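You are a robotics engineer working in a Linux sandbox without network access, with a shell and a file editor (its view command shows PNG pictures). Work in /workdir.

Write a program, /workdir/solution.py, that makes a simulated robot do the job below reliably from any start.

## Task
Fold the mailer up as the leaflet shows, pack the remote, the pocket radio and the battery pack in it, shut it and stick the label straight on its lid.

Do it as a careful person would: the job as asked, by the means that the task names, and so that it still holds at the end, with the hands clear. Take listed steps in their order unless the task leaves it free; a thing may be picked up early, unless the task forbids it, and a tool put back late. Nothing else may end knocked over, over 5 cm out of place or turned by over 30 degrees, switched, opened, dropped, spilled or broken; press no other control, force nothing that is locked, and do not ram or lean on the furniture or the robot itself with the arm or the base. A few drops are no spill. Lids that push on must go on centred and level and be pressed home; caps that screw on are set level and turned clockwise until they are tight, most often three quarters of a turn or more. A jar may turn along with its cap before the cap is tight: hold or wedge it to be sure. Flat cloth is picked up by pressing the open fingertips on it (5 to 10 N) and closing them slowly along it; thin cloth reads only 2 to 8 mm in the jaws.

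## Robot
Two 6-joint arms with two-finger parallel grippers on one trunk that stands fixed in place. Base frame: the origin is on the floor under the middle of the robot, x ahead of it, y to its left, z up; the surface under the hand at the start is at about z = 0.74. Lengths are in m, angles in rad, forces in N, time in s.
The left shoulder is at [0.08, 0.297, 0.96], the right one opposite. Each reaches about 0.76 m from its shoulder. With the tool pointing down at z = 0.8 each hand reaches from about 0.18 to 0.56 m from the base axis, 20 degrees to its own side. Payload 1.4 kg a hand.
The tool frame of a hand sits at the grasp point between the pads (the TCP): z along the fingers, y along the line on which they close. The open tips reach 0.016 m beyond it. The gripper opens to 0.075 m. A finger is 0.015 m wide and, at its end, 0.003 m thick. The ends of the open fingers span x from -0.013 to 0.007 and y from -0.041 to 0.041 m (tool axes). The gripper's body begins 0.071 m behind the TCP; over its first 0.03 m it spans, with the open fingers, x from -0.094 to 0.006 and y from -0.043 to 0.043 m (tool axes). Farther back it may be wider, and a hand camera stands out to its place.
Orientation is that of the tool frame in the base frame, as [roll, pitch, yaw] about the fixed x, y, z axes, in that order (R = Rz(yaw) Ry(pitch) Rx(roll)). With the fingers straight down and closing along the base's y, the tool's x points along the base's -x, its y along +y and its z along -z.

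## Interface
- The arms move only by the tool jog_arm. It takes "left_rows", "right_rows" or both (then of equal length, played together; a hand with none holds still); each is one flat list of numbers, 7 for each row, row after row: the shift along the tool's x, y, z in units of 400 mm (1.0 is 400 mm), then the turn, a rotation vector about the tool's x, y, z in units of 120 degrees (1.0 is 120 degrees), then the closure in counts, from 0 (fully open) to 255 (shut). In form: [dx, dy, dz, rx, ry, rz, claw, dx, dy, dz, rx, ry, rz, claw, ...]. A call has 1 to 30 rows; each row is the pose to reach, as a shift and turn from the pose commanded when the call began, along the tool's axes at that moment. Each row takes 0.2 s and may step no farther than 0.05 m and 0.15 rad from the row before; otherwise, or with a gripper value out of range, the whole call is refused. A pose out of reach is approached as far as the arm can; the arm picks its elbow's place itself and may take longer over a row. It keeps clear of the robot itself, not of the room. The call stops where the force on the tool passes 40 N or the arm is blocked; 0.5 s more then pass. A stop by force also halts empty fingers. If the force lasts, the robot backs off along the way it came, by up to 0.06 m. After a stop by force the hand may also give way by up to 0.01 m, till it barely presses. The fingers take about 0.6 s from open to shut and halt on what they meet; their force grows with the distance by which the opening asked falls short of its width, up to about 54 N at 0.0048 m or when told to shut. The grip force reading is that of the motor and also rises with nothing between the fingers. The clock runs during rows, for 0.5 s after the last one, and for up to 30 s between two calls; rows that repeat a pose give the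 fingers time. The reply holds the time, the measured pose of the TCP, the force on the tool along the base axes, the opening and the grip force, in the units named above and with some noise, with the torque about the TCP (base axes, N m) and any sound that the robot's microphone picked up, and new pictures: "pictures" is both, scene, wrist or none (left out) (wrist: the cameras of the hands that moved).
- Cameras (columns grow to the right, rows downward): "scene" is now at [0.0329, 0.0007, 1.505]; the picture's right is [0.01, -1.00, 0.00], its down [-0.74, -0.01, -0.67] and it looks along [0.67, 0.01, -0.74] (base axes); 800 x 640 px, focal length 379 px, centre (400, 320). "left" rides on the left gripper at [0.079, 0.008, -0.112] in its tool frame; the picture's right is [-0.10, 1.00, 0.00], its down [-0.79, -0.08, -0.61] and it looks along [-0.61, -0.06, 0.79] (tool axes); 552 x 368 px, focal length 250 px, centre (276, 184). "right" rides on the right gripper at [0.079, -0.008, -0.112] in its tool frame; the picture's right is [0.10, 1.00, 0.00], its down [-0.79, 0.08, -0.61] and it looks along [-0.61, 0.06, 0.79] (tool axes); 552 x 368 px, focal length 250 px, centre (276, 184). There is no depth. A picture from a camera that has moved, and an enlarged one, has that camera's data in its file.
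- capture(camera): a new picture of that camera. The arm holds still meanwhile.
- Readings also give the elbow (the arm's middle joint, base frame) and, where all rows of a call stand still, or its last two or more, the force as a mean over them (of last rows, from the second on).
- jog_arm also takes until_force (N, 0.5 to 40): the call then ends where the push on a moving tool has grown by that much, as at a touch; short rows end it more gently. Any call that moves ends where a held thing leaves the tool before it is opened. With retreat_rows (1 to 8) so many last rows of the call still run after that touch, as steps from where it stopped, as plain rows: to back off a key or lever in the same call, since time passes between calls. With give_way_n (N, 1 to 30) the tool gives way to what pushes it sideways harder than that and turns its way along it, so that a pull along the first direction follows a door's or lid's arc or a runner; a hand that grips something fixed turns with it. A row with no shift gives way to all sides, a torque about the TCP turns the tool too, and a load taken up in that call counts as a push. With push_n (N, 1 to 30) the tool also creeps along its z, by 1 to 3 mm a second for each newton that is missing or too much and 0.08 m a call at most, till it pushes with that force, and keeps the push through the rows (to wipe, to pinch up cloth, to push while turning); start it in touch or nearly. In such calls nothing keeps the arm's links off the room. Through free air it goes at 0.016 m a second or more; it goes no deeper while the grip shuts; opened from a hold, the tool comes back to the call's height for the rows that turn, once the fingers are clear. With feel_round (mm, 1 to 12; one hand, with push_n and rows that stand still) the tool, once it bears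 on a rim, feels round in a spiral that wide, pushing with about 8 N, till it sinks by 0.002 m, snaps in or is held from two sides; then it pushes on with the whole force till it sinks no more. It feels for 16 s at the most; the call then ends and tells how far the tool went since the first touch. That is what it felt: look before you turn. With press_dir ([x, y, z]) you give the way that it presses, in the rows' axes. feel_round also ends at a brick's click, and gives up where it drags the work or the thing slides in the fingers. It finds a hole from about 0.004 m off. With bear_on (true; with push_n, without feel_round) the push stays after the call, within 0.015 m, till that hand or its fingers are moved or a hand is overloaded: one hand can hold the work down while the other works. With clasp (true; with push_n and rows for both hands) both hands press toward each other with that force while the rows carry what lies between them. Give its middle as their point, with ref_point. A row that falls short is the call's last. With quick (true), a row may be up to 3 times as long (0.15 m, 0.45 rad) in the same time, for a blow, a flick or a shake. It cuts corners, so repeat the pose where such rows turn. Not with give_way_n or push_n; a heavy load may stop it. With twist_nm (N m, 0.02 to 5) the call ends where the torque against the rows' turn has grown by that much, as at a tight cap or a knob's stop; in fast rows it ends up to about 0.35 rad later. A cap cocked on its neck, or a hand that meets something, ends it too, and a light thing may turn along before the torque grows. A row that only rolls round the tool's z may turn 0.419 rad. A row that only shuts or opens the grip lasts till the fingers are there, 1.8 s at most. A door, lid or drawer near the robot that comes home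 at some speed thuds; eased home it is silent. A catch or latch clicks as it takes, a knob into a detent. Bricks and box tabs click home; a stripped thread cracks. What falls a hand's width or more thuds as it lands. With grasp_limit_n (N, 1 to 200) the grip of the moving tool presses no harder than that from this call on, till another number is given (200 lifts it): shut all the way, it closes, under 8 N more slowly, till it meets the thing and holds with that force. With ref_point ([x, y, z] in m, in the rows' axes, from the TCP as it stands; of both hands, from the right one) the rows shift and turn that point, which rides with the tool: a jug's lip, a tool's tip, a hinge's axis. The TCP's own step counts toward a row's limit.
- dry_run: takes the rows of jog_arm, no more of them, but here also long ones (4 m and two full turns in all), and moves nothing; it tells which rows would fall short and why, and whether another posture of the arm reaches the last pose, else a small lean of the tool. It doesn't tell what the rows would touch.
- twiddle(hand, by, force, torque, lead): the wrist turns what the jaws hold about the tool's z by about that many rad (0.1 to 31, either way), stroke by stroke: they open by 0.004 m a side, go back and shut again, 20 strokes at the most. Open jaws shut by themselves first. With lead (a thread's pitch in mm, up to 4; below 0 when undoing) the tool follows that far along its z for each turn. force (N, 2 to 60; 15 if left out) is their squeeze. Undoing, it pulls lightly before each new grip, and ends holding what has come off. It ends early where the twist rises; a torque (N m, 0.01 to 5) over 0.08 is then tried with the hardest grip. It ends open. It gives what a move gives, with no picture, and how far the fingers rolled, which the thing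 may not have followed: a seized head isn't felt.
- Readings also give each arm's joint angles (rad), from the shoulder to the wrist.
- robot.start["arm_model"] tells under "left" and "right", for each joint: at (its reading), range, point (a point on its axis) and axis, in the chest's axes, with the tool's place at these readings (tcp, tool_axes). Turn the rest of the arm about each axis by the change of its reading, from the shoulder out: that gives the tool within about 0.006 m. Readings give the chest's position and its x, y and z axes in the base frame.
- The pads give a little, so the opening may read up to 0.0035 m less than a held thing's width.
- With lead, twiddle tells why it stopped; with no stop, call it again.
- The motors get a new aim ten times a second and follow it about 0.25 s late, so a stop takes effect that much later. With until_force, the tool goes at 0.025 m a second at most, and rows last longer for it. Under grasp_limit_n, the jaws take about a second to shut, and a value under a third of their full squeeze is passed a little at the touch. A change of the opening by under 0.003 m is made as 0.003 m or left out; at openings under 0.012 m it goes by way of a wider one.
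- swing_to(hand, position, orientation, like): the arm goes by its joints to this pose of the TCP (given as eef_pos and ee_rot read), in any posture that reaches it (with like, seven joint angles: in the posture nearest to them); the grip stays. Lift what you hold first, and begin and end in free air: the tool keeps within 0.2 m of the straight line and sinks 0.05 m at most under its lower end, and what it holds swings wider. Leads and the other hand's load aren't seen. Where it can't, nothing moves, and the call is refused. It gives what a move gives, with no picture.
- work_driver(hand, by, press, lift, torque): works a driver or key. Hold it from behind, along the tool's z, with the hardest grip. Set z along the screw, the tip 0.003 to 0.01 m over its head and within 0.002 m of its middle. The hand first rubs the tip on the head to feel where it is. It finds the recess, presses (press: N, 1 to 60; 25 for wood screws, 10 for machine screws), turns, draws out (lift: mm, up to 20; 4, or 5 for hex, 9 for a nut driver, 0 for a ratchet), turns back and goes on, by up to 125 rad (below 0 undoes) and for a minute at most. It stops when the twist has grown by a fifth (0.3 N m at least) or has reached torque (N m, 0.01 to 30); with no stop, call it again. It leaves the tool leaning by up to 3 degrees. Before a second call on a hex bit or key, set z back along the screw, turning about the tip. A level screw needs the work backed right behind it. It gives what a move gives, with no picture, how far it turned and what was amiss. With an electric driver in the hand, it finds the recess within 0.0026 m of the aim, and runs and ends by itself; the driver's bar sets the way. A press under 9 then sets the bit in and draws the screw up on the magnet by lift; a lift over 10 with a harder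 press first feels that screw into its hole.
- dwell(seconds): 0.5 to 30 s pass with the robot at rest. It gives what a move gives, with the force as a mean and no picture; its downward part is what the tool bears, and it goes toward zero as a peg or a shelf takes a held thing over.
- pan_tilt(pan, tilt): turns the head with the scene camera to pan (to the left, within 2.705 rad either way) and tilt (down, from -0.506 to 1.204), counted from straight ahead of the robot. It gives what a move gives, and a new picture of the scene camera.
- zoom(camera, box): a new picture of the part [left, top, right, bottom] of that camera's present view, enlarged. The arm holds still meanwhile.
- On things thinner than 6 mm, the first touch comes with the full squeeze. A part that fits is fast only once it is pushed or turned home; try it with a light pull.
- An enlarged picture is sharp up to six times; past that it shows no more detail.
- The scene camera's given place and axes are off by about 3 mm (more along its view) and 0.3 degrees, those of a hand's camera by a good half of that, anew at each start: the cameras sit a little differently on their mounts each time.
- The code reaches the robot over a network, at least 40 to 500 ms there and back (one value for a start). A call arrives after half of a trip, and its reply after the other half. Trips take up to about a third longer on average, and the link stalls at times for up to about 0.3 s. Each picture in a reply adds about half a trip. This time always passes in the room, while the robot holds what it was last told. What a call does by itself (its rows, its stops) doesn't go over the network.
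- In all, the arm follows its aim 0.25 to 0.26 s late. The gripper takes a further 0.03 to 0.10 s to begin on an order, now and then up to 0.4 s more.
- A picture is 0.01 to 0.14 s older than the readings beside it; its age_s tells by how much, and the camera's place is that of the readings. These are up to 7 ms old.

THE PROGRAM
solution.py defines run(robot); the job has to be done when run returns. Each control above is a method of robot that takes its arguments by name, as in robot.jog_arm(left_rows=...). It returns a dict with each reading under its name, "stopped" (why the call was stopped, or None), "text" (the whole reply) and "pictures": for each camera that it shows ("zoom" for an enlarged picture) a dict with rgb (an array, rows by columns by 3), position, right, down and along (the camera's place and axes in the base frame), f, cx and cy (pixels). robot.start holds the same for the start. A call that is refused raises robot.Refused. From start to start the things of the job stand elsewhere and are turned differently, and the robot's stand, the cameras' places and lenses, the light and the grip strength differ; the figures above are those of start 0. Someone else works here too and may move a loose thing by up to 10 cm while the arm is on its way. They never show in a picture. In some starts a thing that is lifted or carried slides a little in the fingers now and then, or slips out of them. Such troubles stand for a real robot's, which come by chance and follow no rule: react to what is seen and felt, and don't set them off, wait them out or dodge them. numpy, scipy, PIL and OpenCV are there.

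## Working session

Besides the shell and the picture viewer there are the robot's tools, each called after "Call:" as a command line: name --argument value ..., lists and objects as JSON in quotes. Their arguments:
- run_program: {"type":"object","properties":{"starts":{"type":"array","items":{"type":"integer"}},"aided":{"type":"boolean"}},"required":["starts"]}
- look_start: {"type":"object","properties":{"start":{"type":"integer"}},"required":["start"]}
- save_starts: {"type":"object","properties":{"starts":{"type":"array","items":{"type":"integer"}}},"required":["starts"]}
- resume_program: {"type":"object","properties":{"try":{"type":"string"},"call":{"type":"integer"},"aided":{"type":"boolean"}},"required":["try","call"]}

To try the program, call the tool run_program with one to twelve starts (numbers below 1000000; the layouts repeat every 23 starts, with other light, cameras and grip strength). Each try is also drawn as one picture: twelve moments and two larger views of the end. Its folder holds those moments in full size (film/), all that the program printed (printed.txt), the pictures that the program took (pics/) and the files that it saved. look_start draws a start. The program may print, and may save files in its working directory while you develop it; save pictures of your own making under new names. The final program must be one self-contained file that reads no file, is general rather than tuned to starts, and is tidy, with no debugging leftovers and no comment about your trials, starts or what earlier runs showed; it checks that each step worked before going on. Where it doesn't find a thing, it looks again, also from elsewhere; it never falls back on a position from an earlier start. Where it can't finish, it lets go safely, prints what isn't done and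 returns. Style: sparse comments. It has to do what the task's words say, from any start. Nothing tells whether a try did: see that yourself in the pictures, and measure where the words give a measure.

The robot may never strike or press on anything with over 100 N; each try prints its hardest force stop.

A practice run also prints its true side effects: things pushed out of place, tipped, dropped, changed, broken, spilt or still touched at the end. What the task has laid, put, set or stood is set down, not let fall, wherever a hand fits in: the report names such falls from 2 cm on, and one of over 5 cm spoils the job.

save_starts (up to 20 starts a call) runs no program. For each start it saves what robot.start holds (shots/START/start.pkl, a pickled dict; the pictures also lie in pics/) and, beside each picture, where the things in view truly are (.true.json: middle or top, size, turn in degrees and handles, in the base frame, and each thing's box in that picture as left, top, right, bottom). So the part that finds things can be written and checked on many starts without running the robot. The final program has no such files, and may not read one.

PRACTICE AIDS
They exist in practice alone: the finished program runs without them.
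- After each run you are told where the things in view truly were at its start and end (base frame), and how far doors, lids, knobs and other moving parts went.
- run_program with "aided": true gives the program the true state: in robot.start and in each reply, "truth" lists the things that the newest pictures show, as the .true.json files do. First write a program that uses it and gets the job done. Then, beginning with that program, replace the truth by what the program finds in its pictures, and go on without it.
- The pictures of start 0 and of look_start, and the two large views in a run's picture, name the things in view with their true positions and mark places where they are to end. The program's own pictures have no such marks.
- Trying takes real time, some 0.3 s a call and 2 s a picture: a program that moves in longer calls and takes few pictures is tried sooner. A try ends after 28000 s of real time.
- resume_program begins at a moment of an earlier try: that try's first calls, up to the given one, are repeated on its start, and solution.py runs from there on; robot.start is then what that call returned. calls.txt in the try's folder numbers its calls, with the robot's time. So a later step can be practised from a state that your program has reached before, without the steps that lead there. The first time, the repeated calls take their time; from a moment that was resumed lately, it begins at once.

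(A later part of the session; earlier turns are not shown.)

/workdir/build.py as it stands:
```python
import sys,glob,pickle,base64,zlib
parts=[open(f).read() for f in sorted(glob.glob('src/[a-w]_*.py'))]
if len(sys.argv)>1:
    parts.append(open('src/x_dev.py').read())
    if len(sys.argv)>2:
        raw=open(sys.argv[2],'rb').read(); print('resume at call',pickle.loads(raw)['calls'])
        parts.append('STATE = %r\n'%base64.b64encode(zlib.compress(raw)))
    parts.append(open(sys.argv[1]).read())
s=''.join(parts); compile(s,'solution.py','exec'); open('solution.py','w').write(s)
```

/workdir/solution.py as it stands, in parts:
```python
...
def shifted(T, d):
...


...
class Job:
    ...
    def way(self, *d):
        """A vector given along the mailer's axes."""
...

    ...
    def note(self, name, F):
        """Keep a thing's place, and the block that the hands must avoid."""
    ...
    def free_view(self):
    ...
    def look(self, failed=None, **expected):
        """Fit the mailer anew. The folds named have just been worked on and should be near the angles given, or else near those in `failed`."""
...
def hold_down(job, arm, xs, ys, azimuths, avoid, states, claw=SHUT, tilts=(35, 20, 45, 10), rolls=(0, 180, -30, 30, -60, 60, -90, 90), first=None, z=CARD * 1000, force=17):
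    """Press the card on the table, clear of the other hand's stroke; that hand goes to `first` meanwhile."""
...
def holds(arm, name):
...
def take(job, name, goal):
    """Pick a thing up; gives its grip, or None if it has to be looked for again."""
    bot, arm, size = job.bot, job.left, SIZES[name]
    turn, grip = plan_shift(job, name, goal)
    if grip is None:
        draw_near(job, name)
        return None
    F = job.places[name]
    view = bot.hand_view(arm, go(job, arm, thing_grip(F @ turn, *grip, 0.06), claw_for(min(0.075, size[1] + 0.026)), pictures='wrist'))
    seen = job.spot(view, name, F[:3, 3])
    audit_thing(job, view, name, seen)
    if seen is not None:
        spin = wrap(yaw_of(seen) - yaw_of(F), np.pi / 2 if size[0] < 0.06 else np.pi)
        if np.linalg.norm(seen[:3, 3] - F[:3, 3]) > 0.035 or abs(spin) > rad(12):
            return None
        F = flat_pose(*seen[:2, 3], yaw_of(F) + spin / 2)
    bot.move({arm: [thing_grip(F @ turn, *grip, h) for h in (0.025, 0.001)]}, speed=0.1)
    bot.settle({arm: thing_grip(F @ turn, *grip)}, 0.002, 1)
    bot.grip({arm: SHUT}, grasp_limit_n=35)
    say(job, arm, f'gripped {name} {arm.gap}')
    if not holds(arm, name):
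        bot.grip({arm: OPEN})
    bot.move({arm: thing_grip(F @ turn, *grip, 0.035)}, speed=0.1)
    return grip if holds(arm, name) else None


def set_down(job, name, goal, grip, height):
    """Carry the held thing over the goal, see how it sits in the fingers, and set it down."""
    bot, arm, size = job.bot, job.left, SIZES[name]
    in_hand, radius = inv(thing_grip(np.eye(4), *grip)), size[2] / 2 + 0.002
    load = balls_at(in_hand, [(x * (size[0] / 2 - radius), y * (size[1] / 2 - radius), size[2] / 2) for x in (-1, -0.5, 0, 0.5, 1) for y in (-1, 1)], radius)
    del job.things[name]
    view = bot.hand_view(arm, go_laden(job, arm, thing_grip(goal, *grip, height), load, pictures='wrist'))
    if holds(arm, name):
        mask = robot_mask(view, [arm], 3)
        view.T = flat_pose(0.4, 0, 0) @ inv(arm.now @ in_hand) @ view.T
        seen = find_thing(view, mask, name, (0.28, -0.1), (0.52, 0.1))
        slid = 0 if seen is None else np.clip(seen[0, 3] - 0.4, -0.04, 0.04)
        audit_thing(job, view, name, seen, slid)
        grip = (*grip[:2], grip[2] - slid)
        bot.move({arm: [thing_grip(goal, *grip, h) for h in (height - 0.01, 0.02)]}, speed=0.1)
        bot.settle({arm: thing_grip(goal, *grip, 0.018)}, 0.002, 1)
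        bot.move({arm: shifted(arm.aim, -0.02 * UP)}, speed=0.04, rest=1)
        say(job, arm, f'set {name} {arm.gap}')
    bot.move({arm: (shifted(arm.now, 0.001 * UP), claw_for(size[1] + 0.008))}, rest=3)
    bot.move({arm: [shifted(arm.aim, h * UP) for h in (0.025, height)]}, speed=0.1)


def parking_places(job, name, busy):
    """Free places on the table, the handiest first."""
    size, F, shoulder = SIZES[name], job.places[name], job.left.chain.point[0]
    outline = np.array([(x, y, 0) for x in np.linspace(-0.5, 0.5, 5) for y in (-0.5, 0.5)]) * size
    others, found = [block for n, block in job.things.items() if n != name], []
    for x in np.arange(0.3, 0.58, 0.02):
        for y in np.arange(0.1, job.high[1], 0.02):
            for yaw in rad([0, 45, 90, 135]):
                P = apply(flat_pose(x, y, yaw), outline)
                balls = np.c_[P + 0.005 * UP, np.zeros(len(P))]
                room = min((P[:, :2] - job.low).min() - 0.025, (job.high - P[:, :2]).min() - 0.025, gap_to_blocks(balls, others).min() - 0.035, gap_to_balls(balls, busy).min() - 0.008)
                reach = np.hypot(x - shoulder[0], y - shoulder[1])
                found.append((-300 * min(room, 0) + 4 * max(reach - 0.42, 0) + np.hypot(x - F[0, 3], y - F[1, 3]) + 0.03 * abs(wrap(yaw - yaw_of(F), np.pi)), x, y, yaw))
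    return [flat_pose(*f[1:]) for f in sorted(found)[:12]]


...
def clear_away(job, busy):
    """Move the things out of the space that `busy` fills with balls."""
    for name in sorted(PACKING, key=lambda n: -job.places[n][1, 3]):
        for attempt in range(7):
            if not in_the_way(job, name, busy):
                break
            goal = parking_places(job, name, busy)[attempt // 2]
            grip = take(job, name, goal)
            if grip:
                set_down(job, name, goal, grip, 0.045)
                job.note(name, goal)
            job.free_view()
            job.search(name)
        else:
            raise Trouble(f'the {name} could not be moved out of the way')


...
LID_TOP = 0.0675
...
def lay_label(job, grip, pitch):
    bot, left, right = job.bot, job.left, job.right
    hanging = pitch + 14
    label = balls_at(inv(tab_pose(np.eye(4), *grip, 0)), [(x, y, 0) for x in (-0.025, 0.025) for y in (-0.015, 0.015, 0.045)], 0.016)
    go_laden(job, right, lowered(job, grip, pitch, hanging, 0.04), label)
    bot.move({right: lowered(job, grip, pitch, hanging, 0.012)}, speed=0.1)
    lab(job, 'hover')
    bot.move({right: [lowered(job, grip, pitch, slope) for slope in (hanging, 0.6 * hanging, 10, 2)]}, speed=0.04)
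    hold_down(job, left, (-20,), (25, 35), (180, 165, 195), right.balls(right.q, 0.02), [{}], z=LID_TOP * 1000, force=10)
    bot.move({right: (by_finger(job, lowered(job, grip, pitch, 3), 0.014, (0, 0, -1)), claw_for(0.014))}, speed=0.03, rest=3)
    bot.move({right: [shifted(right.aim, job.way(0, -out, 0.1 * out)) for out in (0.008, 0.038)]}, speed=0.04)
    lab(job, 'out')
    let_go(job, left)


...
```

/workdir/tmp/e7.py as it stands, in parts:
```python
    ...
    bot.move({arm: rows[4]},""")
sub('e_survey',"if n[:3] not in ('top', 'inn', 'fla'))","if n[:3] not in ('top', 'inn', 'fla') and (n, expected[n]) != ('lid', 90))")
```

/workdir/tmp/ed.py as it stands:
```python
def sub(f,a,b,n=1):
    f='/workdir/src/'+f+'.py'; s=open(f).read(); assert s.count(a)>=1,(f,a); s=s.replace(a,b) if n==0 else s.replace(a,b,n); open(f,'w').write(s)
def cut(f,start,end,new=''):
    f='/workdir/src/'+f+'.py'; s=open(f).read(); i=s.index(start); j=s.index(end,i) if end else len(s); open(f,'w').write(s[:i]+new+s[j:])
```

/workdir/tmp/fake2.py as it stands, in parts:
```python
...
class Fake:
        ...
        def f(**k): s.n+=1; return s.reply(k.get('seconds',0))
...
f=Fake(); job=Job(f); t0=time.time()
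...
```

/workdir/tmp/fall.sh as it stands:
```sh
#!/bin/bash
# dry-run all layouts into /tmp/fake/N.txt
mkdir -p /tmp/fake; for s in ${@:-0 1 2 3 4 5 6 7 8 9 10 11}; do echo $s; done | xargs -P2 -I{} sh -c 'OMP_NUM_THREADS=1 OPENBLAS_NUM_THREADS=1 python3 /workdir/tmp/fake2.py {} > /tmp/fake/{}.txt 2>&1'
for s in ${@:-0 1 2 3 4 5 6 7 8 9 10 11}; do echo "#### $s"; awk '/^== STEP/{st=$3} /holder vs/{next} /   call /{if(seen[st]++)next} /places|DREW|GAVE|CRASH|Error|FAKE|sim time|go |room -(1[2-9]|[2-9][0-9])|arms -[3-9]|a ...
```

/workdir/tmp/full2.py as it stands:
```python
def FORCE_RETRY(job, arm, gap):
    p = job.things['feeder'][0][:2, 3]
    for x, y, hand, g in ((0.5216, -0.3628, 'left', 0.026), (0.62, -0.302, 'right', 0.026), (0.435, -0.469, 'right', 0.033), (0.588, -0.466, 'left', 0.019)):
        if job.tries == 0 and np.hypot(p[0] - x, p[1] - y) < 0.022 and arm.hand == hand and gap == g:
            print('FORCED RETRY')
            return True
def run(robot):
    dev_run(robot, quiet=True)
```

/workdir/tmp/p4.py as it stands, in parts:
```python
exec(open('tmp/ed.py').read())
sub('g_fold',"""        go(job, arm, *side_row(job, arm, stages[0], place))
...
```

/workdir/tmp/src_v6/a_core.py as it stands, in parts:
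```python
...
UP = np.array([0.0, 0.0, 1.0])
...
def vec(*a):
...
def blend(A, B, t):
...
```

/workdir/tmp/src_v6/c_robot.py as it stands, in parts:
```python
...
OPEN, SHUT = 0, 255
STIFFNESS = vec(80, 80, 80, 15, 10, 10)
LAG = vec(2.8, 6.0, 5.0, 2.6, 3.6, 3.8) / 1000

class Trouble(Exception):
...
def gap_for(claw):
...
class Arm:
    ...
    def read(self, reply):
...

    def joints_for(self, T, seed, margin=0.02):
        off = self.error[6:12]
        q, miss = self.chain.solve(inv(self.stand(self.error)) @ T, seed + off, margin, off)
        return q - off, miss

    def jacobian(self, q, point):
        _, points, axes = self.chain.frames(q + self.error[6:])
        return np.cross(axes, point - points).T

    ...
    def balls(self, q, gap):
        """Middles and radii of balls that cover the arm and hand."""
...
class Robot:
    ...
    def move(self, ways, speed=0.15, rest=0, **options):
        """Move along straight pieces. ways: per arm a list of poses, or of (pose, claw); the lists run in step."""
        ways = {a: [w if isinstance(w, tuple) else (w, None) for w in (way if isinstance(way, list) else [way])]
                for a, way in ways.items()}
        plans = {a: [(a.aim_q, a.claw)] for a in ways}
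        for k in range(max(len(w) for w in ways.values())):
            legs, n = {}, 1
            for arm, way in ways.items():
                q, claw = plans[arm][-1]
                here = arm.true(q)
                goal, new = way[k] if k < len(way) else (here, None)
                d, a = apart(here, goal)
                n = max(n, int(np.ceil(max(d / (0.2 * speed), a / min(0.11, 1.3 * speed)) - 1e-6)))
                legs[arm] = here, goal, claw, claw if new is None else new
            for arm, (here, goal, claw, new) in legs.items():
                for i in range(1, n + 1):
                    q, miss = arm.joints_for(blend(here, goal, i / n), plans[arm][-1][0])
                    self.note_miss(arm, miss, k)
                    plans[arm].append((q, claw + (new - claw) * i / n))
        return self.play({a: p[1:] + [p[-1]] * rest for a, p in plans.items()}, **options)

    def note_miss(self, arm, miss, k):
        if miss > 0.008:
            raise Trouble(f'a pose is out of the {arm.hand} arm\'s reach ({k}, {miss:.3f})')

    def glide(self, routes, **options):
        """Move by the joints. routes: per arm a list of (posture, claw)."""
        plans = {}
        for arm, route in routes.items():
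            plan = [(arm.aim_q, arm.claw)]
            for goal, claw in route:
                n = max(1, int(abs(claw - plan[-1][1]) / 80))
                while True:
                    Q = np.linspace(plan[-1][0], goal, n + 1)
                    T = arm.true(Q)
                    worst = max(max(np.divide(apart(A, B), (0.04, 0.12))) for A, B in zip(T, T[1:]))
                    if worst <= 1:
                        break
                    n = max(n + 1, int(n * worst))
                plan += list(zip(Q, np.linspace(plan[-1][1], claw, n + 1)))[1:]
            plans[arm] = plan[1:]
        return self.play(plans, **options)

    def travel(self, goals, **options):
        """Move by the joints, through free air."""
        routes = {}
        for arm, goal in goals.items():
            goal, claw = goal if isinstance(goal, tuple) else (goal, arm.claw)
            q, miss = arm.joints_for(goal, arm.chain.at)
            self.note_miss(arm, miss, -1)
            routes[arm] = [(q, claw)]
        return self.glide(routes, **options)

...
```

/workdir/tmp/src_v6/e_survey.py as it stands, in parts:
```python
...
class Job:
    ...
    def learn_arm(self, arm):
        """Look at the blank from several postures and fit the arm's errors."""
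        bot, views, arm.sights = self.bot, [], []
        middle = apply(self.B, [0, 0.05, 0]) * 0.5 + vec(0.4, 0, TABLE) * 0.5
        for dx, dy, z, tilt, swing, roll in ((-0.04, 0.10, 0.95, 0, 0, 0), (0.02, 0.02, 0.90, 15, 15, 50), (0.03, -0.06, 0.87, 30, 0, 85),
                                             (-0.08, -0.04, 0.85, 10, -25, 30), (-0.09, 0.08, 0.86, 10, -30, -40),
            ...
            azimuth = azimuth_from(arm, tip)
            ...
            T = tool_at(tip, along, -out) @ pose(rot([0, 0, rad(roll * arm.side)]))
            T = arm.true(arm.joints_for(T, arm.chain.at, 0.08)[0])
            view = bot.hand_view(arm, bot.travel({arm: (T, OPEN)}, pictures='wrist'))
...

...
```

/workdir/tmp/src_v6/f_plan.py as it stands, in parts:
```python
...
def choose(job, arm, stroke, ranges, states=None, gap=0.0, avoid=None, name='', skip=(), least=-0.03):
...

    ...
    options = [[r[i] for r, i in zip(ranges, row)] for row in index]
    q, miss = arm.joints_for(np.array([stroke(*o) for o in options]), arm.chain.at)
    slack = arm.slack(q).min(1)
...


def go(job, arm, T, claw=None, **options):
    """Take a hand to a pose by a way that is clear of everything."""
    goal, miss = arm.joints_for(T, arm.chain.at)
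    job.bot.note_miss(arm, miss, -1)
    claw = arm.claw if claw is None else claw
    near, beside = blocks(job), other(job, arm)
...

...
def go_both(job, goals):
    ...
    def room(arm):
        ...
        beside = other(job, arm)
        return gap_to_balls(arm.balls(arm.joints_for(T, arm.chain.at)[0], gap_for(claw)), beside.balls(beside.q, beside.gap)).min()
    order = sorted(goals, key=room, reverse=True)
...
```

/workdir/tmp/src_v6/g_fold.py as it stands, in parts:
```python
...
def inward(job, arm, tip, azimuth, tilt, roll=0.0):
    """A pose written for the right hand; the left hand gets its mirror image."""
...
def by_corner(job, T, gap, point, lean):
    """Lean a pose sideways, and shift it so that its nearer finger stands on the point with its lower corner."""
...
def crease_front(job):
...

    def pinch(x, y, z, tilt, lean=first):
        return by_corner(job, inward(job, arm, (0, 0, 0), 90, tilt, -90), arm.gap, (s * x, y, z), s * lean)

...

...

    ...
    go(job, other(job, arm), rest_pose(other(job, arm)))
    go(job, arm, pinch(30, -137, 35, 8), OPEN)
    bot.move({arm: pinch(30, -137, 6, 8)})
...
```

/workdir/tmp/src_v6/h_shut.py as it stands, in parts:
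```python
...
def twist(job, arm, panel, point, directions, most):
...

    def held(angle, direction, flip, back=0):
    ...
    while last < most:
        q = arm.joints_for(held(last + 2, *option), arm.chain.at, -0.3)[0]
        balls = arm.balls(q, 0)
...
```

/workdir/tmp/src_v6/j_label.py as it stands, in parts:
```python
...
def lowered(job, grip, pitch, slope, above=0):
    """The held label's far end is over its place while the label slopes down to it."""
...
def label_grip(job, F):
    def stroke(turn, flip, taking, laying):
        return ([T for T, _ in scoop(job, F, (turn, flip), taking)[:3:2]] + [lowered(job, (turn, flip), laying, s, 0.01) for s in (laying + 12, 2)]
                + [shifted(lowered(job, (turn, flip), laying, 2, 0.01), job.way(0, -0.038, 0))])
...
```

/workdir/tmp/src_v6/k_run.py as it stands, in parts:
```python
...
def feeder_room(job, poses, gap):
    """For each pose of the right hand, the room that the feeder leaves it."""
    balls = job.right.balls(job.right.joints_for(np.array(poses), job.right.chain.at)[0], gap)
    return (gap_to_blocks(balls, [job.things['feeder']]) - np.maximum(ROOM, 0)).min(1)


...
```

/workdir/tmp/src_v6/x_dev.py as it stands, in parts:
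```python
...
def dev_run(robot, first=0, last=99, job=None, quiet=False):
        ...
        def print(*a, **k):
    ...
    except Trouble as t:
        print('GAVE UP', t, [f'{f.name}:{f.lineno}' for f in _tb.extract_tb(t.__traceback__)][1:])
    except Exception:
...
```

```bash
cd /workdir && python3 - <<'E'
exec(open('tmp/ed.py').read())
sub('c_robot',"LAG = vec(","EASY = vec(0, 0.3, 1.5, 1.2, 1.57, 0)\nLAG = vec(")
sub('c_robot',"def joints_for(self, T, seed, margin=0.02):","def joints_for(self, T, seed=EASY, margin=0.02):")
sub('c_robot',"""    def jacobian(self""","""    def posture(self, T):
        \"\"\"Joint angles for one pose, sought from several sides.\"\"\"
        seeds = np.array([EASY, self.aim_q] + [EASY + vec(a, 0.4, 0, -0.8, 0, b) for a in (-0.7, 0.7) for b in (-1.4, 1.4)])
        q, miss = self.joints_for(np.array([T] * len(seeds)), seeds)
        best = np.maximum(miss, 0.001).argmin()
        return self.checked(q[best], miss[best])

    def checked(self, q, miss):
        if miss > 0.008:
            raise Trouble(f'a pose is out of the {self.hand} arm\\'s reach')
        return q

    def jacobian(self""")
sub('c_robot',"""            q, miss = arm.joints_for(goal, arm.chain.at)
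            self.note_miss(arm, miss, -1)
            routes[arm] = [(q, claw)]""","""            routes[arm] = [(arm.posture(goal), claw)]""")
sub('c_robot',"""                    q, miss = arm.joints_for(blend(here, goal, i / n), plans[arm][-1][0])
                    self.note_miss(arm, miss, k)
""","""                    q = arm.checked(*arm.joints_for(blend(here, goal, i / n), plans[arm][-1][0]))
""")
cut('c_robot',"    def note_miss","    def glide")
sub('e_survey',"arm.joints_for(T, arm.chain.at, 0.08)","arm.joints_for(T, margin=0.08)")
sub('f_plan',"for o in options]), arm.chain.at)","for o in options]))")
sub('f_plan',"""    goal, miss = arm.joints_for(T, arm.chain.at)
    job.bot.note_miss(arm, miss, -1)
""","""    goal = arm.posture(T)
""")
sub('f_plan',"arm.balls(arm.joints_for(T, arm.chain.at)[0], gap_for(claw))","arm.balls(arm.posture(T), gap_for(claw))")
sub('h_shut',"arm.joints_for(held(last + 2, *option), arm.chain.at, -0.3)","arm.joints_for(held(last + 2, *option), margin=-0.3)")
sub('k_run',"job.right.joints_for(np.array(poses), job.right.chain.at)","job.right.joints_for(np.array(poses))")
sub('j_label',"[lowered(job, (turn, flip), laying, s, 0.01) for s in (laying + 12, 2)]","[lowered(job, (turn, flip), laying, *s) for s in ((laying + 14, 0.04), (2, 0.01))]")
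sub('x_dev',"        print('GAVE UP', t, [f'{f.name}:{f.lineno}' for f in _tb.extract_tb(t.__traceback__)][1:])","        print('GAVE UP', t, [f'{f.name}:{f.lineno}' for f in _tb.extract_tb(t.__traceback__)][1:])")
E
grep -n "chain.at\|note_miss" src/*.py tmp/fake*.py | cut -c1-150; nproc; time tmp/fall.sh 11 7 14 0 1 2 3 4 5 6 8 9 10
```

```text
src/c_robot.py:112:        self.q = self.chain.at
2
#### 11
1:places [0.424 0.   ] [0.39 0.  ] [0.39 0.02] [0.39 0.05]
26:   call 343 rows 5 ['right'] joint 66 arms -5 stand 64 things 308 <<<<<<
26:sim time 872 calls 356 looks 38 cpu 28
#### 7
1:places [0.39 0.  ] [0.39 0.  ] [0.39 0.06] [0.39 0.05]
23:  choose a wing r [55.0, 0.0] room -14 slack 0.63 flap:-14@1/fin10
26:   call 362 rows 5 ['right'] joint 61 arms -5 stand 64 things 279 <<<<<<
26:sim time 905 calls 375 looks 36 cpu 28
#### 14
1:places [0.424 0.   ] [0.39 0.  ] [0.39 0.  ] [0.39 0.05]
24:  choose the label r [0.0, 1.0, 40.0, 25.0] room -23 slack 0.06 stand:-23@4/arm8
26:sim time 913 calls 377 looks 38 cpu 29
#### 0
1:places [0.39 0.03] [0.39 0.03] [0.39 0.19] [0.39 0.05]
5:   call 72 rows 8 ['right'] joint 75 arms 363 stand 104 things -0 <<<<<<
18:  choose the radio l [0.0, 0.0, 0.0, 34.0, -1.0, 0.0] room -12 slack 0.54 outerL:-12@3/body12 topL:-11@3/body12 fearL:-8@3/body12 innerL:-6@3/body1
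26:sim time 892 calls 362 looks 39 cpu 32
#### 1
1:places [0.39 0.13] [0.39 0.13] [0.39 0.23] [0.39 0.14]
5:   call 73 rows 9 ['right'] joint 55 arms 353 stand 25 things -27 <<<<<<
12:   call 140 rows 12 ['right'] joint 45 arms 141 stand 53 things -5 <<<<<<
23:  choose a wing r [55.0, 0.0] room -12 slack 0.70 flap:-12@1/fin10
26:sim time 907 calls 364 looks 37 cpu 29
#### 2
1:places [0.382 0.   ] [0.39 0.  ] [0.39 0.06] [0.39 0.05]
23:  choose a wing r [55.0, 0.0] room -14 slack 0.63 flap:-14@1/fin10
26:sim time 907 calls 374 looks 36 cpu 31
#### 3
1:places [0.39 0.  ] [0.39 0.  ] [0.39 0.1 ] [0.39 0.05]
26:sim time 884 calls 366 looks 37 cpu 28
#### 4
1:places [0.3887 0.06  ] [0.39 0.06] [0.39 0.14] [0.39 0.05]
4:  go left lack 3 ends [6, 10]
26:sim time 868 calls 352 looks 37 cpu 29
#### 5
1:places [0.39 0.  ] [0.39 0.  ] [0.39 0.04] [0.39 0.05]
26:sim time 885 calls 363 looks 36 cpu 31
#### 6
1:places [0.424 0.   ] [0.39 0.  ] [0.39 0.06] [0.39 0.05]
23:  choose a wing r [55.0, 0.0] room -14 slack 0.63 flap:-14@1/fin10
26:sim time 905 calls 369 looks 38 cpu 30
#### 8
1:places [0.39 0.01] [0.39 0.01] [0.39 0.09] [0.39 0.05]
26:sim time 879 calls 358 looks 38 cpu 27
#### 9
1:places [0.427 0.   ] [0.39 0.  ] [0.39 0.08] [0.39 0.05]
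5:   call 90 rows 8 ['right'] joint 57 arms 361 stand 155 things -0 <<<<<<
26:sim time 931 calls 385 looks 39 cpu 28
#### 10
1:places [0.39 0.  ] [0.39 0.  ] [0.39 0.08] [0.39 0.05]
25:   call 334 rows 15 ['left'] joint 61 arms -3 stand 29 things 220 <<<<<<
26:sim time 893 calls 366 looks 38 cpu 29
real	3m23.905s
user	6m10.093s
sys	0m11.639s
```

```bash
cd /workdir && python3 - <<'E'
exec(open('tmp/ed.py').read())
sub('j_label',"""    hold_down(job, left, (-20,), (25, 35), (180, 165, 195), right.balls(right.q, 0.02), [{}], z=LID_TOP * 1000, force=10)
""","""    swept = right.balls(np.array([right.q, right.posture(shifted(right.now, job.way(0, -0.038, 0.004)))]), 0.02)
    hold_down(job, left, (-20,), (25, 35), (180, 165, 195), swept, [{}], z=LID_TOP * 1000, force=10)
""")
sub('i_pack',"""    \"\"\"Pick a thing up; gives its grip, or None if it has to be looked for again.\"\"\"""","""    \"\"\"Pick a thing up; gives where it lay and its grip, or None if it has to be looked for again.\"\"\"""")
sub('i_pack',"    return grip if holds(arm, name) else None","    return (F @ turn, grip) if holds(arm, name) else None")
sub('i_pack',"    del job.things[name]\n","    job.things.pop(name, None)\n")
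sub('i_pack',"def parking_places(",'''def shift_thing(job, name, goal, height):
    """Take a thing to the goal, or back if the way there fails; tells whether it was picked up."""
    taken = take(job, name, goal)
    if taken:
        origin, grip = taken
        try:
            set_down(job, name, goal, grip, height)
        except Trouble:
            if holds(job.left, name):
                set_down(job, name, origin, grip, 0.045)
                job.note(name, job.places[name])
            raise
    return bool(taken)


def parking_places(''')
sub('i_pack',"""            grip = take(job, name, goal)
            if grip:
                set_down(job, name, goal, grip, 0.045)
                job.note(name, goal)
""","""            if shift_thing(job, name, goal, 0.045):
                job.note(name, goal)
""")
sub('i_pack',"""        grip = take(job, name, goal)
        if grip:
            set_down(job, name, goal, grip, 0.095)
        job.free_view()
        job.look()
        if grip and seek_in_box""","""        moved = shift_thing(job, name, goal, 0.095)
        job.free_view()
        job.look()
        if moved and seek_in_box""")
E
time tmp/fall.sh 11 7 12 15 16 19 13 17 18 20 21 22; python3 build.py tmp/full2.py; python3 -m pyflakes solution.py 2>/dev/null | head
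```

```text
#### 11
1:places [0.424 0.   ] [0.39 0.  ] [0.39 0.02] [0.39 0.05]
26:   call 343 rows 5 ['right'] joint 66 arms -5 stand 64 things 308 <<<<<<
26:sim time 872 calls 356 looks 38 cpu 30
#### 7
1:places [0.39 0.  ] [0.39 0.  ] [0.39 0.06] [0.39 0.05]
23:  choose a wing r [55.0, 0.0] room -14 slack 0.63 flap:-14@1/fin10
26:   call 362 rows 5 ['right'] joint 61 arms -5 stand 64 things 279 <<<<<<
26:sim time 905 calls 375 looks 36 cpu 30
#### 12
1:places [0.475 0.   ] [0.43 0.  ] [0.43 0.  ] [0.43 0.05]
26:sim time 854 calls 341 looks 38 cpu 28
#### 15
1:places [0.487 0.03 ] [0.442 0.03 ] [0.442 0.19 ] [0.442 0.05 ]
5:   call 88 rows 8 ['right'] joint 72 arms 334 stand 197 things -35 <<<<<<
25:   call 350 rows 10 ['left'] joint 39 arms -6 stand 60 things 133 <<<<<<
26:sim time 937 calls 380 looks 41 cpu 34
#### 16
1:places [0.382 0.12 ] [0.39 0.12] [0.39 0.16] [0.39 0.07]
23:  choose a wing r [55.0, 0.0] room -14 slack 0.63 flap:-14@1/fin10
25:   call 347 rows 10 ['left'] joint 30 arms -3 stand 24 things 71 <<<<<<
26:sim time 916 calls 379 looks 38 cpu 32
#### 19
1:places [0.421 0.   ] [0.39 0.  ] [0.39 0.04] [0.39 0.05]
18:  choose the radio l [0.0, 0.0, 0.0, 43.0, -1.0, 0.0] room -12 slack 0.59 topL:-12@3/body11 outerL:-11@3/body11 innerL:-9@3/body11 fearL:-8@3/body1
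25:   call 321 rows 15 ['left'] joint 61 arms -3 stand 29 things 167 <<<<<<
26:sim time 872 calls 353 looks 38 cpu 29
#### 13
1:places [0.382 0.   ] [0.39 0.  ] [0.39 0.  ] [0.39 0.05]
2:   call 32 rows 10 ['right'] joint 15 arms 273 stand -12 things 286 <<<<<<
26:   call 352 rows 5 ['right'] joint 66 arms -5 stand 64 things 221 <<<<<<
26:sim time 883 calls 365 looks 37 cpu 29
#### 17
1:places [0.39 0.  ] [0.39 0.  ] [0.39 0.12] [0.39 0.05]
26:sim time 921 calls 378 looks 40 cpu 31
#### 18
1:places [0.382 0.   ] [0.39 0.  ] [0.39 0.06] [0.39 0.05]
23:  choose a wing r [55.0, 0.0] room -14 slack 0.63 flap:-14@1/fin10
24:  choose the label r [30.0, 1.0, 40.0, 32.0] room -14 slack 0.03 stand:-14@4/arm5 wall:-11@0/arm5 outerR:-3@3/fin10 topR:-2@3/fin10
25:   call 348 rows 15 ['left'] joint 61 arms -3 stand 29 things 194 <<<<<<
26:sim time 918 calls 380 looks 38 cpu 31
#### 20
1:places [0.39 0.  ] [0.39 0.  ] [0.39 0.12] [0.39 0.05]
26:sim time 900 calls 366 looks 37 cpu 29
#### 21
1:places [0.382 0.   ] [0.39 0.  ] [0.39 0.06] [0.39 0.05]
23:  choose a wing r [55.0, 0.0] room -14 slack 0.63 flap:-14@1/fin10
26:sim time 908 calls 376 looks 37 cpu 30
#### 22
1:places [0.3837 0.06  ] [0.39 0.06] [0.39 0.22] [0.39 0.06]
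5:   call 61 rows 8 ['right'] joint 37 arms 353 stand 138 things -6 <<<<<<
23:  choose a wing r [55.0, 0.0] room -14 slack 0.62 flap:-14@1/fin10
26:sim time 872 calls 351 looks 37 cpu 30
real	3m4.724s
user	5m51.048s
sys	0m10.969s
```

```bash
cd /workdir && (V=1 python3 tmp/fake2.py 13 3 | tail -22 | cut -c1-170) ; tail -12 /tmp/fake/11.txt | cut -c1-200; tail -8 /tmp/fake/7.txt | cut -c1-200
```

```text
== STEP 0 find the things
low [ 0.201 -0.73 ] high [0.93  0.563]
== STEP 1 lay the mailer straight
places [0.382 0.   ] [0.39 0.  ] [0.39 0.  ] [0.39 0.05]
  choose the radio l [0.0, 0.0, 0.0, 0.0, -1.0, 0.0] room 23 slack 0.65
  SET radio [0.3  0.44]
  choose the battery pack l [1.0, 0.0, 0.0, 0.0, -1.0, 0.0] room 29 slack 0.41
  SET battery pack [0.48 0.28]
slide {'left': array([-0.2  ,  0.   ,  0.003]), 'right': array([ 0.14 , -0.06 ,  0.003])} 6 [0.382 0.   ] -90.00000000000001
== STEP 2 crease the front wall
     STAND 32 right 52 [176.  45. 835.  13.] tip [242. -41. 776.]
   call 32 rows 10 ['right'] joint 15 arms 273 stand -12 things 286 <<<<<<
sim time 81 calls 43 looks 2 cpu 2
  choose the label r [-15.0, -1.0, 40.0, 48.0] room 19 slack 0.29
== STEP 25 shut the lid
  choose the tuck flap l [0.0, 30.0, 0.0] room 14 slack 0.33
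  choose the lid r [0.0, 30.0, 0.0] room 15 slack 0.69
   call 322 rows 10 ['left'] joint 37 arms -2 stand 25 things 168 <<<<<<
== STEP 26 stick the label on
  choose the label r [-15.0, -1.0, 40.0, 48.0] room 19 slack 0.29
  choose a place to hold the mailer l [-20.0, 25.0, 180.0, 35.0, 0.0] room 19 slack 1.01
   call 343 rows 5 ['right'] joint 66 arms -5 stand 64 things 308 <<<<<<
   call 344 rows 6 ['right'] joint 61 arms 1 stand 44 things 308 <<<<<<
ALL DONE
sim time 872 calls 356 looks 38 cpu 30
   call 341 rows 10 ['left'] joint 33 arms -2 stand 24 things 232 <<<<<<
== STEP 26 stick the label on
  choose the label r [-15.0, -1.0, 40.0, 48.0] room 19 slack 0.22
  choose a place to hold the mailer l [-20.0, 25.0, 180.0, 35.0, 0.0] room 19 slack 1.01
   call 362 rows 5 ['right'] joint 61 arms -5 stand 64 things 279 <<<<<<
   call 363 rows 6 ['right'] joint 56 arms 1 stand 44 things 279 <<<<<<
ALL DONE
sim time 905 calls 375 looks 36 cpu 30
```

```bash
cd /workdir && python3 - <<'E'
exec(open('tmp/ed.py').read())
sub('g_fold',"""    def pinch(x, y, z, tilt, lean=first):
        return by_corner(job, inward(job, arm, (0, 0, 0), 90, tilt, -90), arm.gap, (s * x, y, z), s * lean)""","""    def pinch(x, y, z, tilt, lean=first, gap=None):
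        return by_corner(job, inward(job, arm, (0, 0, 0), 90, tilt, -90), gap or arm.gap, (s * x, y, z), s * lean)""")
sub('g_fold',"go(job, arm, pinch(30, -137, 35, 8), OPEN)","go(job, arm, pinch(30, -137, 35, 8, gap=0.075), OPEN)")
E
for n in 13 2 0 1; do V=1 python3 tmp/fake2.py $n 3 | sed -n '/STEP 2/,$p' | cut -c1-170; done; python3 build.py tmp/full2.py
```

```text
== STEP 2 crease the front wall
sim time 81 calls 43 looks 2 cpu 2
== STEP 2 crease the front wall
sim time 108 calls 55 looks 2 cpu 3
== STEP 2 crease the front wall
sim time 85 calls 41 looks 4 cpu 3
== STEP 2 crease the front wall
sim time 90 calls 43 looks 2 cpu 3
```

Call:
run_program --starts '[24,25,27,28,30,32,34,35,37,38,39,42]' --aided true

```text
start 24: the program ran to its end; ended at 620 s after 272 calls; force stops 1, the hardest at 40 N; side effects: parcel right inner is still touched; picture: runs/061_start24/film.png
truly, at the start (base frame, m): mailer middle [0.403, 0.129, 0.741], turned -123.0 degrees; remote middle [0.476, 0.436, 0.748], turned -10.0 degrees; mailer inside top [0.406, 0.127, 0.743], turned -123.0 degrees; pocket radio middle [0.316, 0.432, 0.749], turned -54.0 degrees; battery pack middle [0.642, 0.489, 0.748], turned 87.0 degrees; label middle [0.345, -0.22, 0.815], turned -88.0 degrees; mailer right wall top middle [0.308, -0.015, 0.741], turned to 0.0 degrees (shut 90.0, open 0.0); mailer right inner wall middle [0.289, -0.044, 0.741], turned to 0.0 degrees (shut 90.0, open 0.0); mailer right outer wall middle [0.328, 0.015, 0.741], turned to 0.0 degrees (shut 90.0, open 0.0); mailer right front ear middle [0.253, 0.074, 0.741], turned to -0.0 degrees (shut 90.0, open 0.0); mailer right back ear middle [0.412, -0.031, 0.741], turned to 0.0 degrees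 (shut 90.0, open 0.0); mailer front wall middle [0.323, 0.182, 0.741], turned to 0.0 degrees (shut 90.0, open 0.0); label feeder middle [0.371, -0.219, 0.777], turned -88.0 degrees; mailer back wall middle [0.484, 0.076, 0.741], turned to -0.0 degrees (shut 90.0, open 0.0); mailer right lid wing middle [0.5, -0.074, 0.741], turned to 0.0 degrees (shut 90.0, open 0.0); mailer lid middle [0.563, 0.024, 0.741], turned to 0.0 degrees (shut 90.0, open 0.0)
truly, at the end (base frame, m): mailer middle [0.388, 0.132, 0.742], turned -90.0 degrees; remote middle [0.417, 0.496, 0.748], turned -45.0 degrees; mailer inside top [0.392, 0.132, 0.743], turned -90.0 degrees; pocket radio middle [0.295, 0.501, 0.749], turned -90.0 degrees; battery pack middle [0.642, 0.489, 0.748], turned 87.0 degrees; label middle [0.345, -0.22, 0.815], turned -88.0 degrees; mailer right inner wall middle [0.389, -0.075, 0.741], turned to 0.3 degrees (shut 90.0, open 0.0); mailer right wall top middle [0.389, -0.04, 0.742], turned to -0.3 degrees (shut 90.0, open 0.0); mailer right outer wall middle [0.389, -0.004, 0.742], turned to 0.0 degrees (shut 90.0, open 0.0); mailer right back ear middle [0.478, 0.004, 0.759], turned to -0.5 degrees (shut 90.0, open 0.0); mailer right front ear middle [0.318, 0.003, 0.772], turned to -0.8 degrees (shut 90.0, open 0.0); label feeder middle [0.371, -0.219, 0.777], turned -88.0 degrees; mailer left lid wing middle [0.55, 0.245, 0.825], turned to 31.3 degrees (shut 90.0, open 0.0); mailer right lid wing middle [0.558, 0.016, 0.815], turned to -0.1 degrees (shut 90.0, open 0.0); mailer lid middle [0.557, 0.133, 0.814], turned to -0.7 degrees (shut 90.0, open 0.0); mailer left back ear middle [0.478, 0.261, 0.759], turned to -0.9 degrees (shut 90.0, open 0.0)
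truly, parts that move: mailer right wall top turns from 90 (shut) to 0 (open) degrees: 0 at the start, -0.4 to 0 on the way, -0.3 at the end; mailer right inner wall turns from 90 (shut) to 0 (open) degrees: 0 at the start, 0 to 0.4 on the way, 0.3 at the end; mailer right outer wall turns from 90 (shut) to 0 (open) degrees: 0 at the start, -0.1 to 0.6 on the way, 0 at the end; mailer right front ear turns from 90 (shut) to 0 (open) degrees: -0 at the start, -4.7 to 0.1 on the way, -0.8 at the end; mailer right back ear turns from 90 (shut) to 0 (open) degrees: 0 at the start, -0.5 to 0 on the way, -0.5 at the end; mailer front wall turns from 90 (shut) to 0 (open) degrees: 0 at the start, 0 to 137.1 on the way, 78.2 at the end; mailer back wall turns from 90 (shut) to 0 (open) degrees: -0 at the start, -1 to 85.5 on the way, 35.3 at the end; mailer right lid wing turns from 90 (shut) to 0 (open) degrees: 0 at the start, -1.3 to 0 on the way, -0.1 at the end
GAVE UP raise the back wall ['insist:2477']

start 25: the program ran to its end; ended at 1094 s after 510 calls; force stops 1, the hardest at 40 N; side effects: none; picture: runs/061_start25/film.png
truly, at the start (base frame, m): mailer middle [0.427, -0.012, 0.741], turned -122.0 degrees; remote middle [0.558, 0.328, 0.748], turned -49.0 degrees; mailer inside top [0.43, -0.014, 0.743], turned -122.0 degrees; pocket radio middle [0.673, 0.246, 0.749], turned -87.0 degrees; battery pack middle [0.362, 0.213, 0.748], turned -10.0 degrees; label middle [0.482, -0.397, 0.815], turned -112.0 degrees; mailer left front ear middle [0.416, 0.148, 0.741], turned to -0.0 degrees (shut 90.0, open 0.0); mailer front wall middle [0.346, 0.04, 0.741], turned to 0.0 degrees (shut 90.0, open 0.0); label feeder middle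 [0.507, -0.406, 0.777], turned -112.0 degrees; mailer left outer wall middle [0.5, 0.103, 0.741], turned to 0.0 degrees (shut 90.0, open 0.0); mailer left wall top middle [0.519, 0.133, 0.741], turned to 0.0 degrees (shut 90.0, open 0.0); mailer right inner wall middle [0.316, -0.187, 0.741], turned to 0.0 degrees (shut 90.0, open 0.0); mailer right front ear middle [0.278, -0.07, 0.741], turned to -0.0 degrees (shut 90.0, open 0.0); mailer left inner wall middle [0.538, 0.163, 0.741], turned to 0.0 degrees (shut 90.0, open 0.0); mailer right wall top middle [0.335, -0.157, 0.741], turned to 0.0 degrees (shut 90.0, open 0.0); mailer right back ear middle [0.439, -0.172, 0.741], turned to 0.0 degrees (shut 90.0, open 0.0)
truly, at the end (base frame, m): mailer middle [0.394, 0.046, 0.741], turned -90.0 degrees; remote middle [0.435, 0.044, 0.751], turned -91.0 degrees; pocket radio middle [0.377, 0.019, 0.752], turned -90.0 degrees; battery pack middle [0.374, 0.096, 0.751], turned -90.0 degrees; label middle [0.404, 0.023, 0.806], turned -90.0 degrees; label feeder middle [0.507, -0.406, 0.777], turned -113.0 degrees; mailer left wall top middle [0.394, 0.146, 0.807], turned to 81.2 degrees (shut 90.0, open 0.0); mailer left front ear middle [0.358, 0.146, 0.773], turned to 89.6 degrees (shut 90.0, open 0.0); mailer left outer wall middle [0.394, 0.149, 0.774], turned to 89.6 degrees (shut 90.0, open 0.0); mailer left inner wall middle [0.394, 0.142, 0.776], turned to 98.0 degrees (shut 90.0, open 0.0); mailer left lid wing middle [0.394, 0.137, 0.78], turned to 90.8 degrees (shut 90.0, open 0.0)
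truly, parts that move: mailer left front ear turns from 90 (shut) to 0 (open) degrees: -0 at the start, -4.3 to 151.9 on the way, 89.6 at the end; mailer front wall turns from 90 (shut) to 0 (open) degrees: 0 at the start, 0 to 136.9 on the way, 89.2 at the end; mailer left outer wall turns from 90 (shut) to 0 (open) degrees: 0 at the start, 0 to 90.4 on the way, 89.6 at the end; mailer left wall top turns from 90 (shut) to 0 (open) degrees: 0 at the start, 0 to 98.2 on the way, 81.2 at the end; mailer right inner wall turns from 90 (shut) to 0 (open) degrees: 0 at the start, 0 to 109.1 on the way, 97.4 at the end; mailer right front ear turns from 90 (shut) to 0 (open) degrees: -0 at the start, -4.3 to 149.8 on the way, 89.6 at the end; mailer left inner wall turns from 90 (shut) to 0 (open) degrees: 0 at the start, 0 to 99 on the way, 98 at the end; mailer right wall top turns from 90 (shut) to 0 (open) degrees: 0 at the start, -0.3 to 94 on the way, 81.9 at the end
ALL DONE

start 27: the program ran to its end; ended at 337 s after 160 calls; force stops 2, the hardest at 40 N; side effects: none; picture: runs/061_start27/film.png
truly, at the start (base frame, m): mailer middle [0.327, 0.101, 0.741], turned -93.0 degrees; remote middle [0.611, 0.345, 0.748], turned -1.0 degrees; mailer inside top [0.331, 0.101, 0.743], turned -93.0 degrees; pocket radio middle [0.382, 0.483, 0.749], turned 133.0 degrees; battery pack middle [0.589, 0.482, 0.748], turned -155.0 degrees; label middle [0.536, -0.203, 0.815], turned -112.0 degrees; mailer right front ear middle [0.227, -0.023, 0.741], turned to -0.0 degrees (shut 90.0, open 0.0); mailer right outer wall middle [0.321, -0.035, 0.741], turned to 0.0 degrees (shut 90.0, open 0.0); mailer right wall top middle [0.32, -0.071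, 0.741], turned to 0.0 degrees (shut 90.0, open 0.0); mailer front wall middle [0.231, 0.105, 0.741], turned to 0.0 degrees (shut 90.0, open 0.0); mailer right inner wall middle [0.318, -0.106, 0.741], turned to 0.0 degrees (shut 90.0, open 0.0); mailer right back ear middle [0.417, -0.032, 0.741], turned to 0.0 degrees (shut 90.0, open 0.0); mailer back wall middle [0.424, 0.097, 0.741], turned to -0.0 degrees (shut 90.0, open 0.0); mailer left front ear middle [0.238, 0.234, 0.741], turned to -0.0 degrees (shut 90.0, open 0.0); mailer left outer wall middle [0.334, 0.237, 0.741], turned to 0.0 degrees (shut 90.0, open 0.0); mailer right lid wing middle [0.515, -0.024, 0.741], turned to 0.0 degrees (shut 90.0, open 0.0)
truly, at the end (base frame, m): mailer middle [0.415, 0.064, 0.742], turned -94.0 degrees; remote middle [0.479, 0.379, 0.748], turned -1.0 degrees; pocket radio middle [0.382, 0.483, 0.749], turned 133.0 degrees; battery pack middle [0.589, 0.482, 0.748], turned -155.0 degrees; label middle [0.536, -0.203, 0.815], turned -112.0 degrees; mailer front wall middle [0.319, 0.07, 0.743], turned to 2.9 degrees (shut 90.0, open 0.0); mailer left front ear middle [0.328, 0.198, 0.743], turned to 0.1 degrees (shut 90.0, open 0.0); mailer left outer wall middle [0.424, 0.199, 0.742], turned to 0.2 degrees (shut 90.0, open 0.0); mailer right front ear middle [0.312, -0.059, 0.743], turned to 0.0 degrees (shut 90.0, open 0.0); mailer left wall top middle [0.426, 0.235, 0.742], turned to 0.5 degrees (shut 90.0, open 0.0); mailer left inner wall middle [0.428, 0.27, 0.742], turned to 0.0 degrees (shut 90.0, open 0.0); mailer right outer wall middle [0.406, -0.072, 0.742], turned to 0.3 degrees (shut 90.0, open 0.0); mailer back wall middle [0.511, 0.058, 0.742],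 turned to -0.1 degrees (shut 90.0, open 0.0); mailer left back ear middle [0.518, 0.186, 0.742], turned to 0.0 degrees (shut 90.0, open 0.0); mailer right wall top middle [0.404, -0.108, 0.742], turned to -0.1 degrees (shut 90.0, open 0.0); mailer right back ear middle [0.502, -0.071, 0.742], turned to 0.1 degrees (shut 90.0, open 0.0)
truly, parts that move: mailer right front ear turns from 90 (shut) to 0 (open) degrees: -0 at the start, -0 to -0 on the way, 0 at the end; mailer right outer wall turns from 90 (shut) to 0 (open) degrees: 0 at the start, -0.1 to 0.4 on the way, 0.3 at the end; mailer right wall top turns from 90 (shut) to 0 (open) degrees: 0 at the start, -0.3 to 0.7 on the way, -0.1 at the end; mailer front wall turns from 90 (shut) to 0 (open) degrees: 0 at the start, 0 to 4.2 on the way, 2.9 at the end; mailer right inner wall turns from 90 (shut) to 0 (open) degrees: 0 at the start, 0 to 0.3 on the way, 0.1 at the end; mailer right back ear turns from 90 (shut) to 0 (open) degrees: 0 at the start, 0 to 0.1 on the way, 0.1 at the end; mailer back wall turns from 90 (shut) to 0 (open) degrees: -0 at the start, -0.1 to -0 on the way, -0.1 at the end; mailer left front ear turns from 90 (shut) to 0 (open) degrees: -0 at the start, -0.3 to 0.4 on the way, 0.1 at the end
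GAVE UP crease the front wall ['insist:2477']

start 28: the program ran to its end; ended at 1297 s after 584 calls; force stops 0; side effects: none; picture: runs/061_start28/film.png
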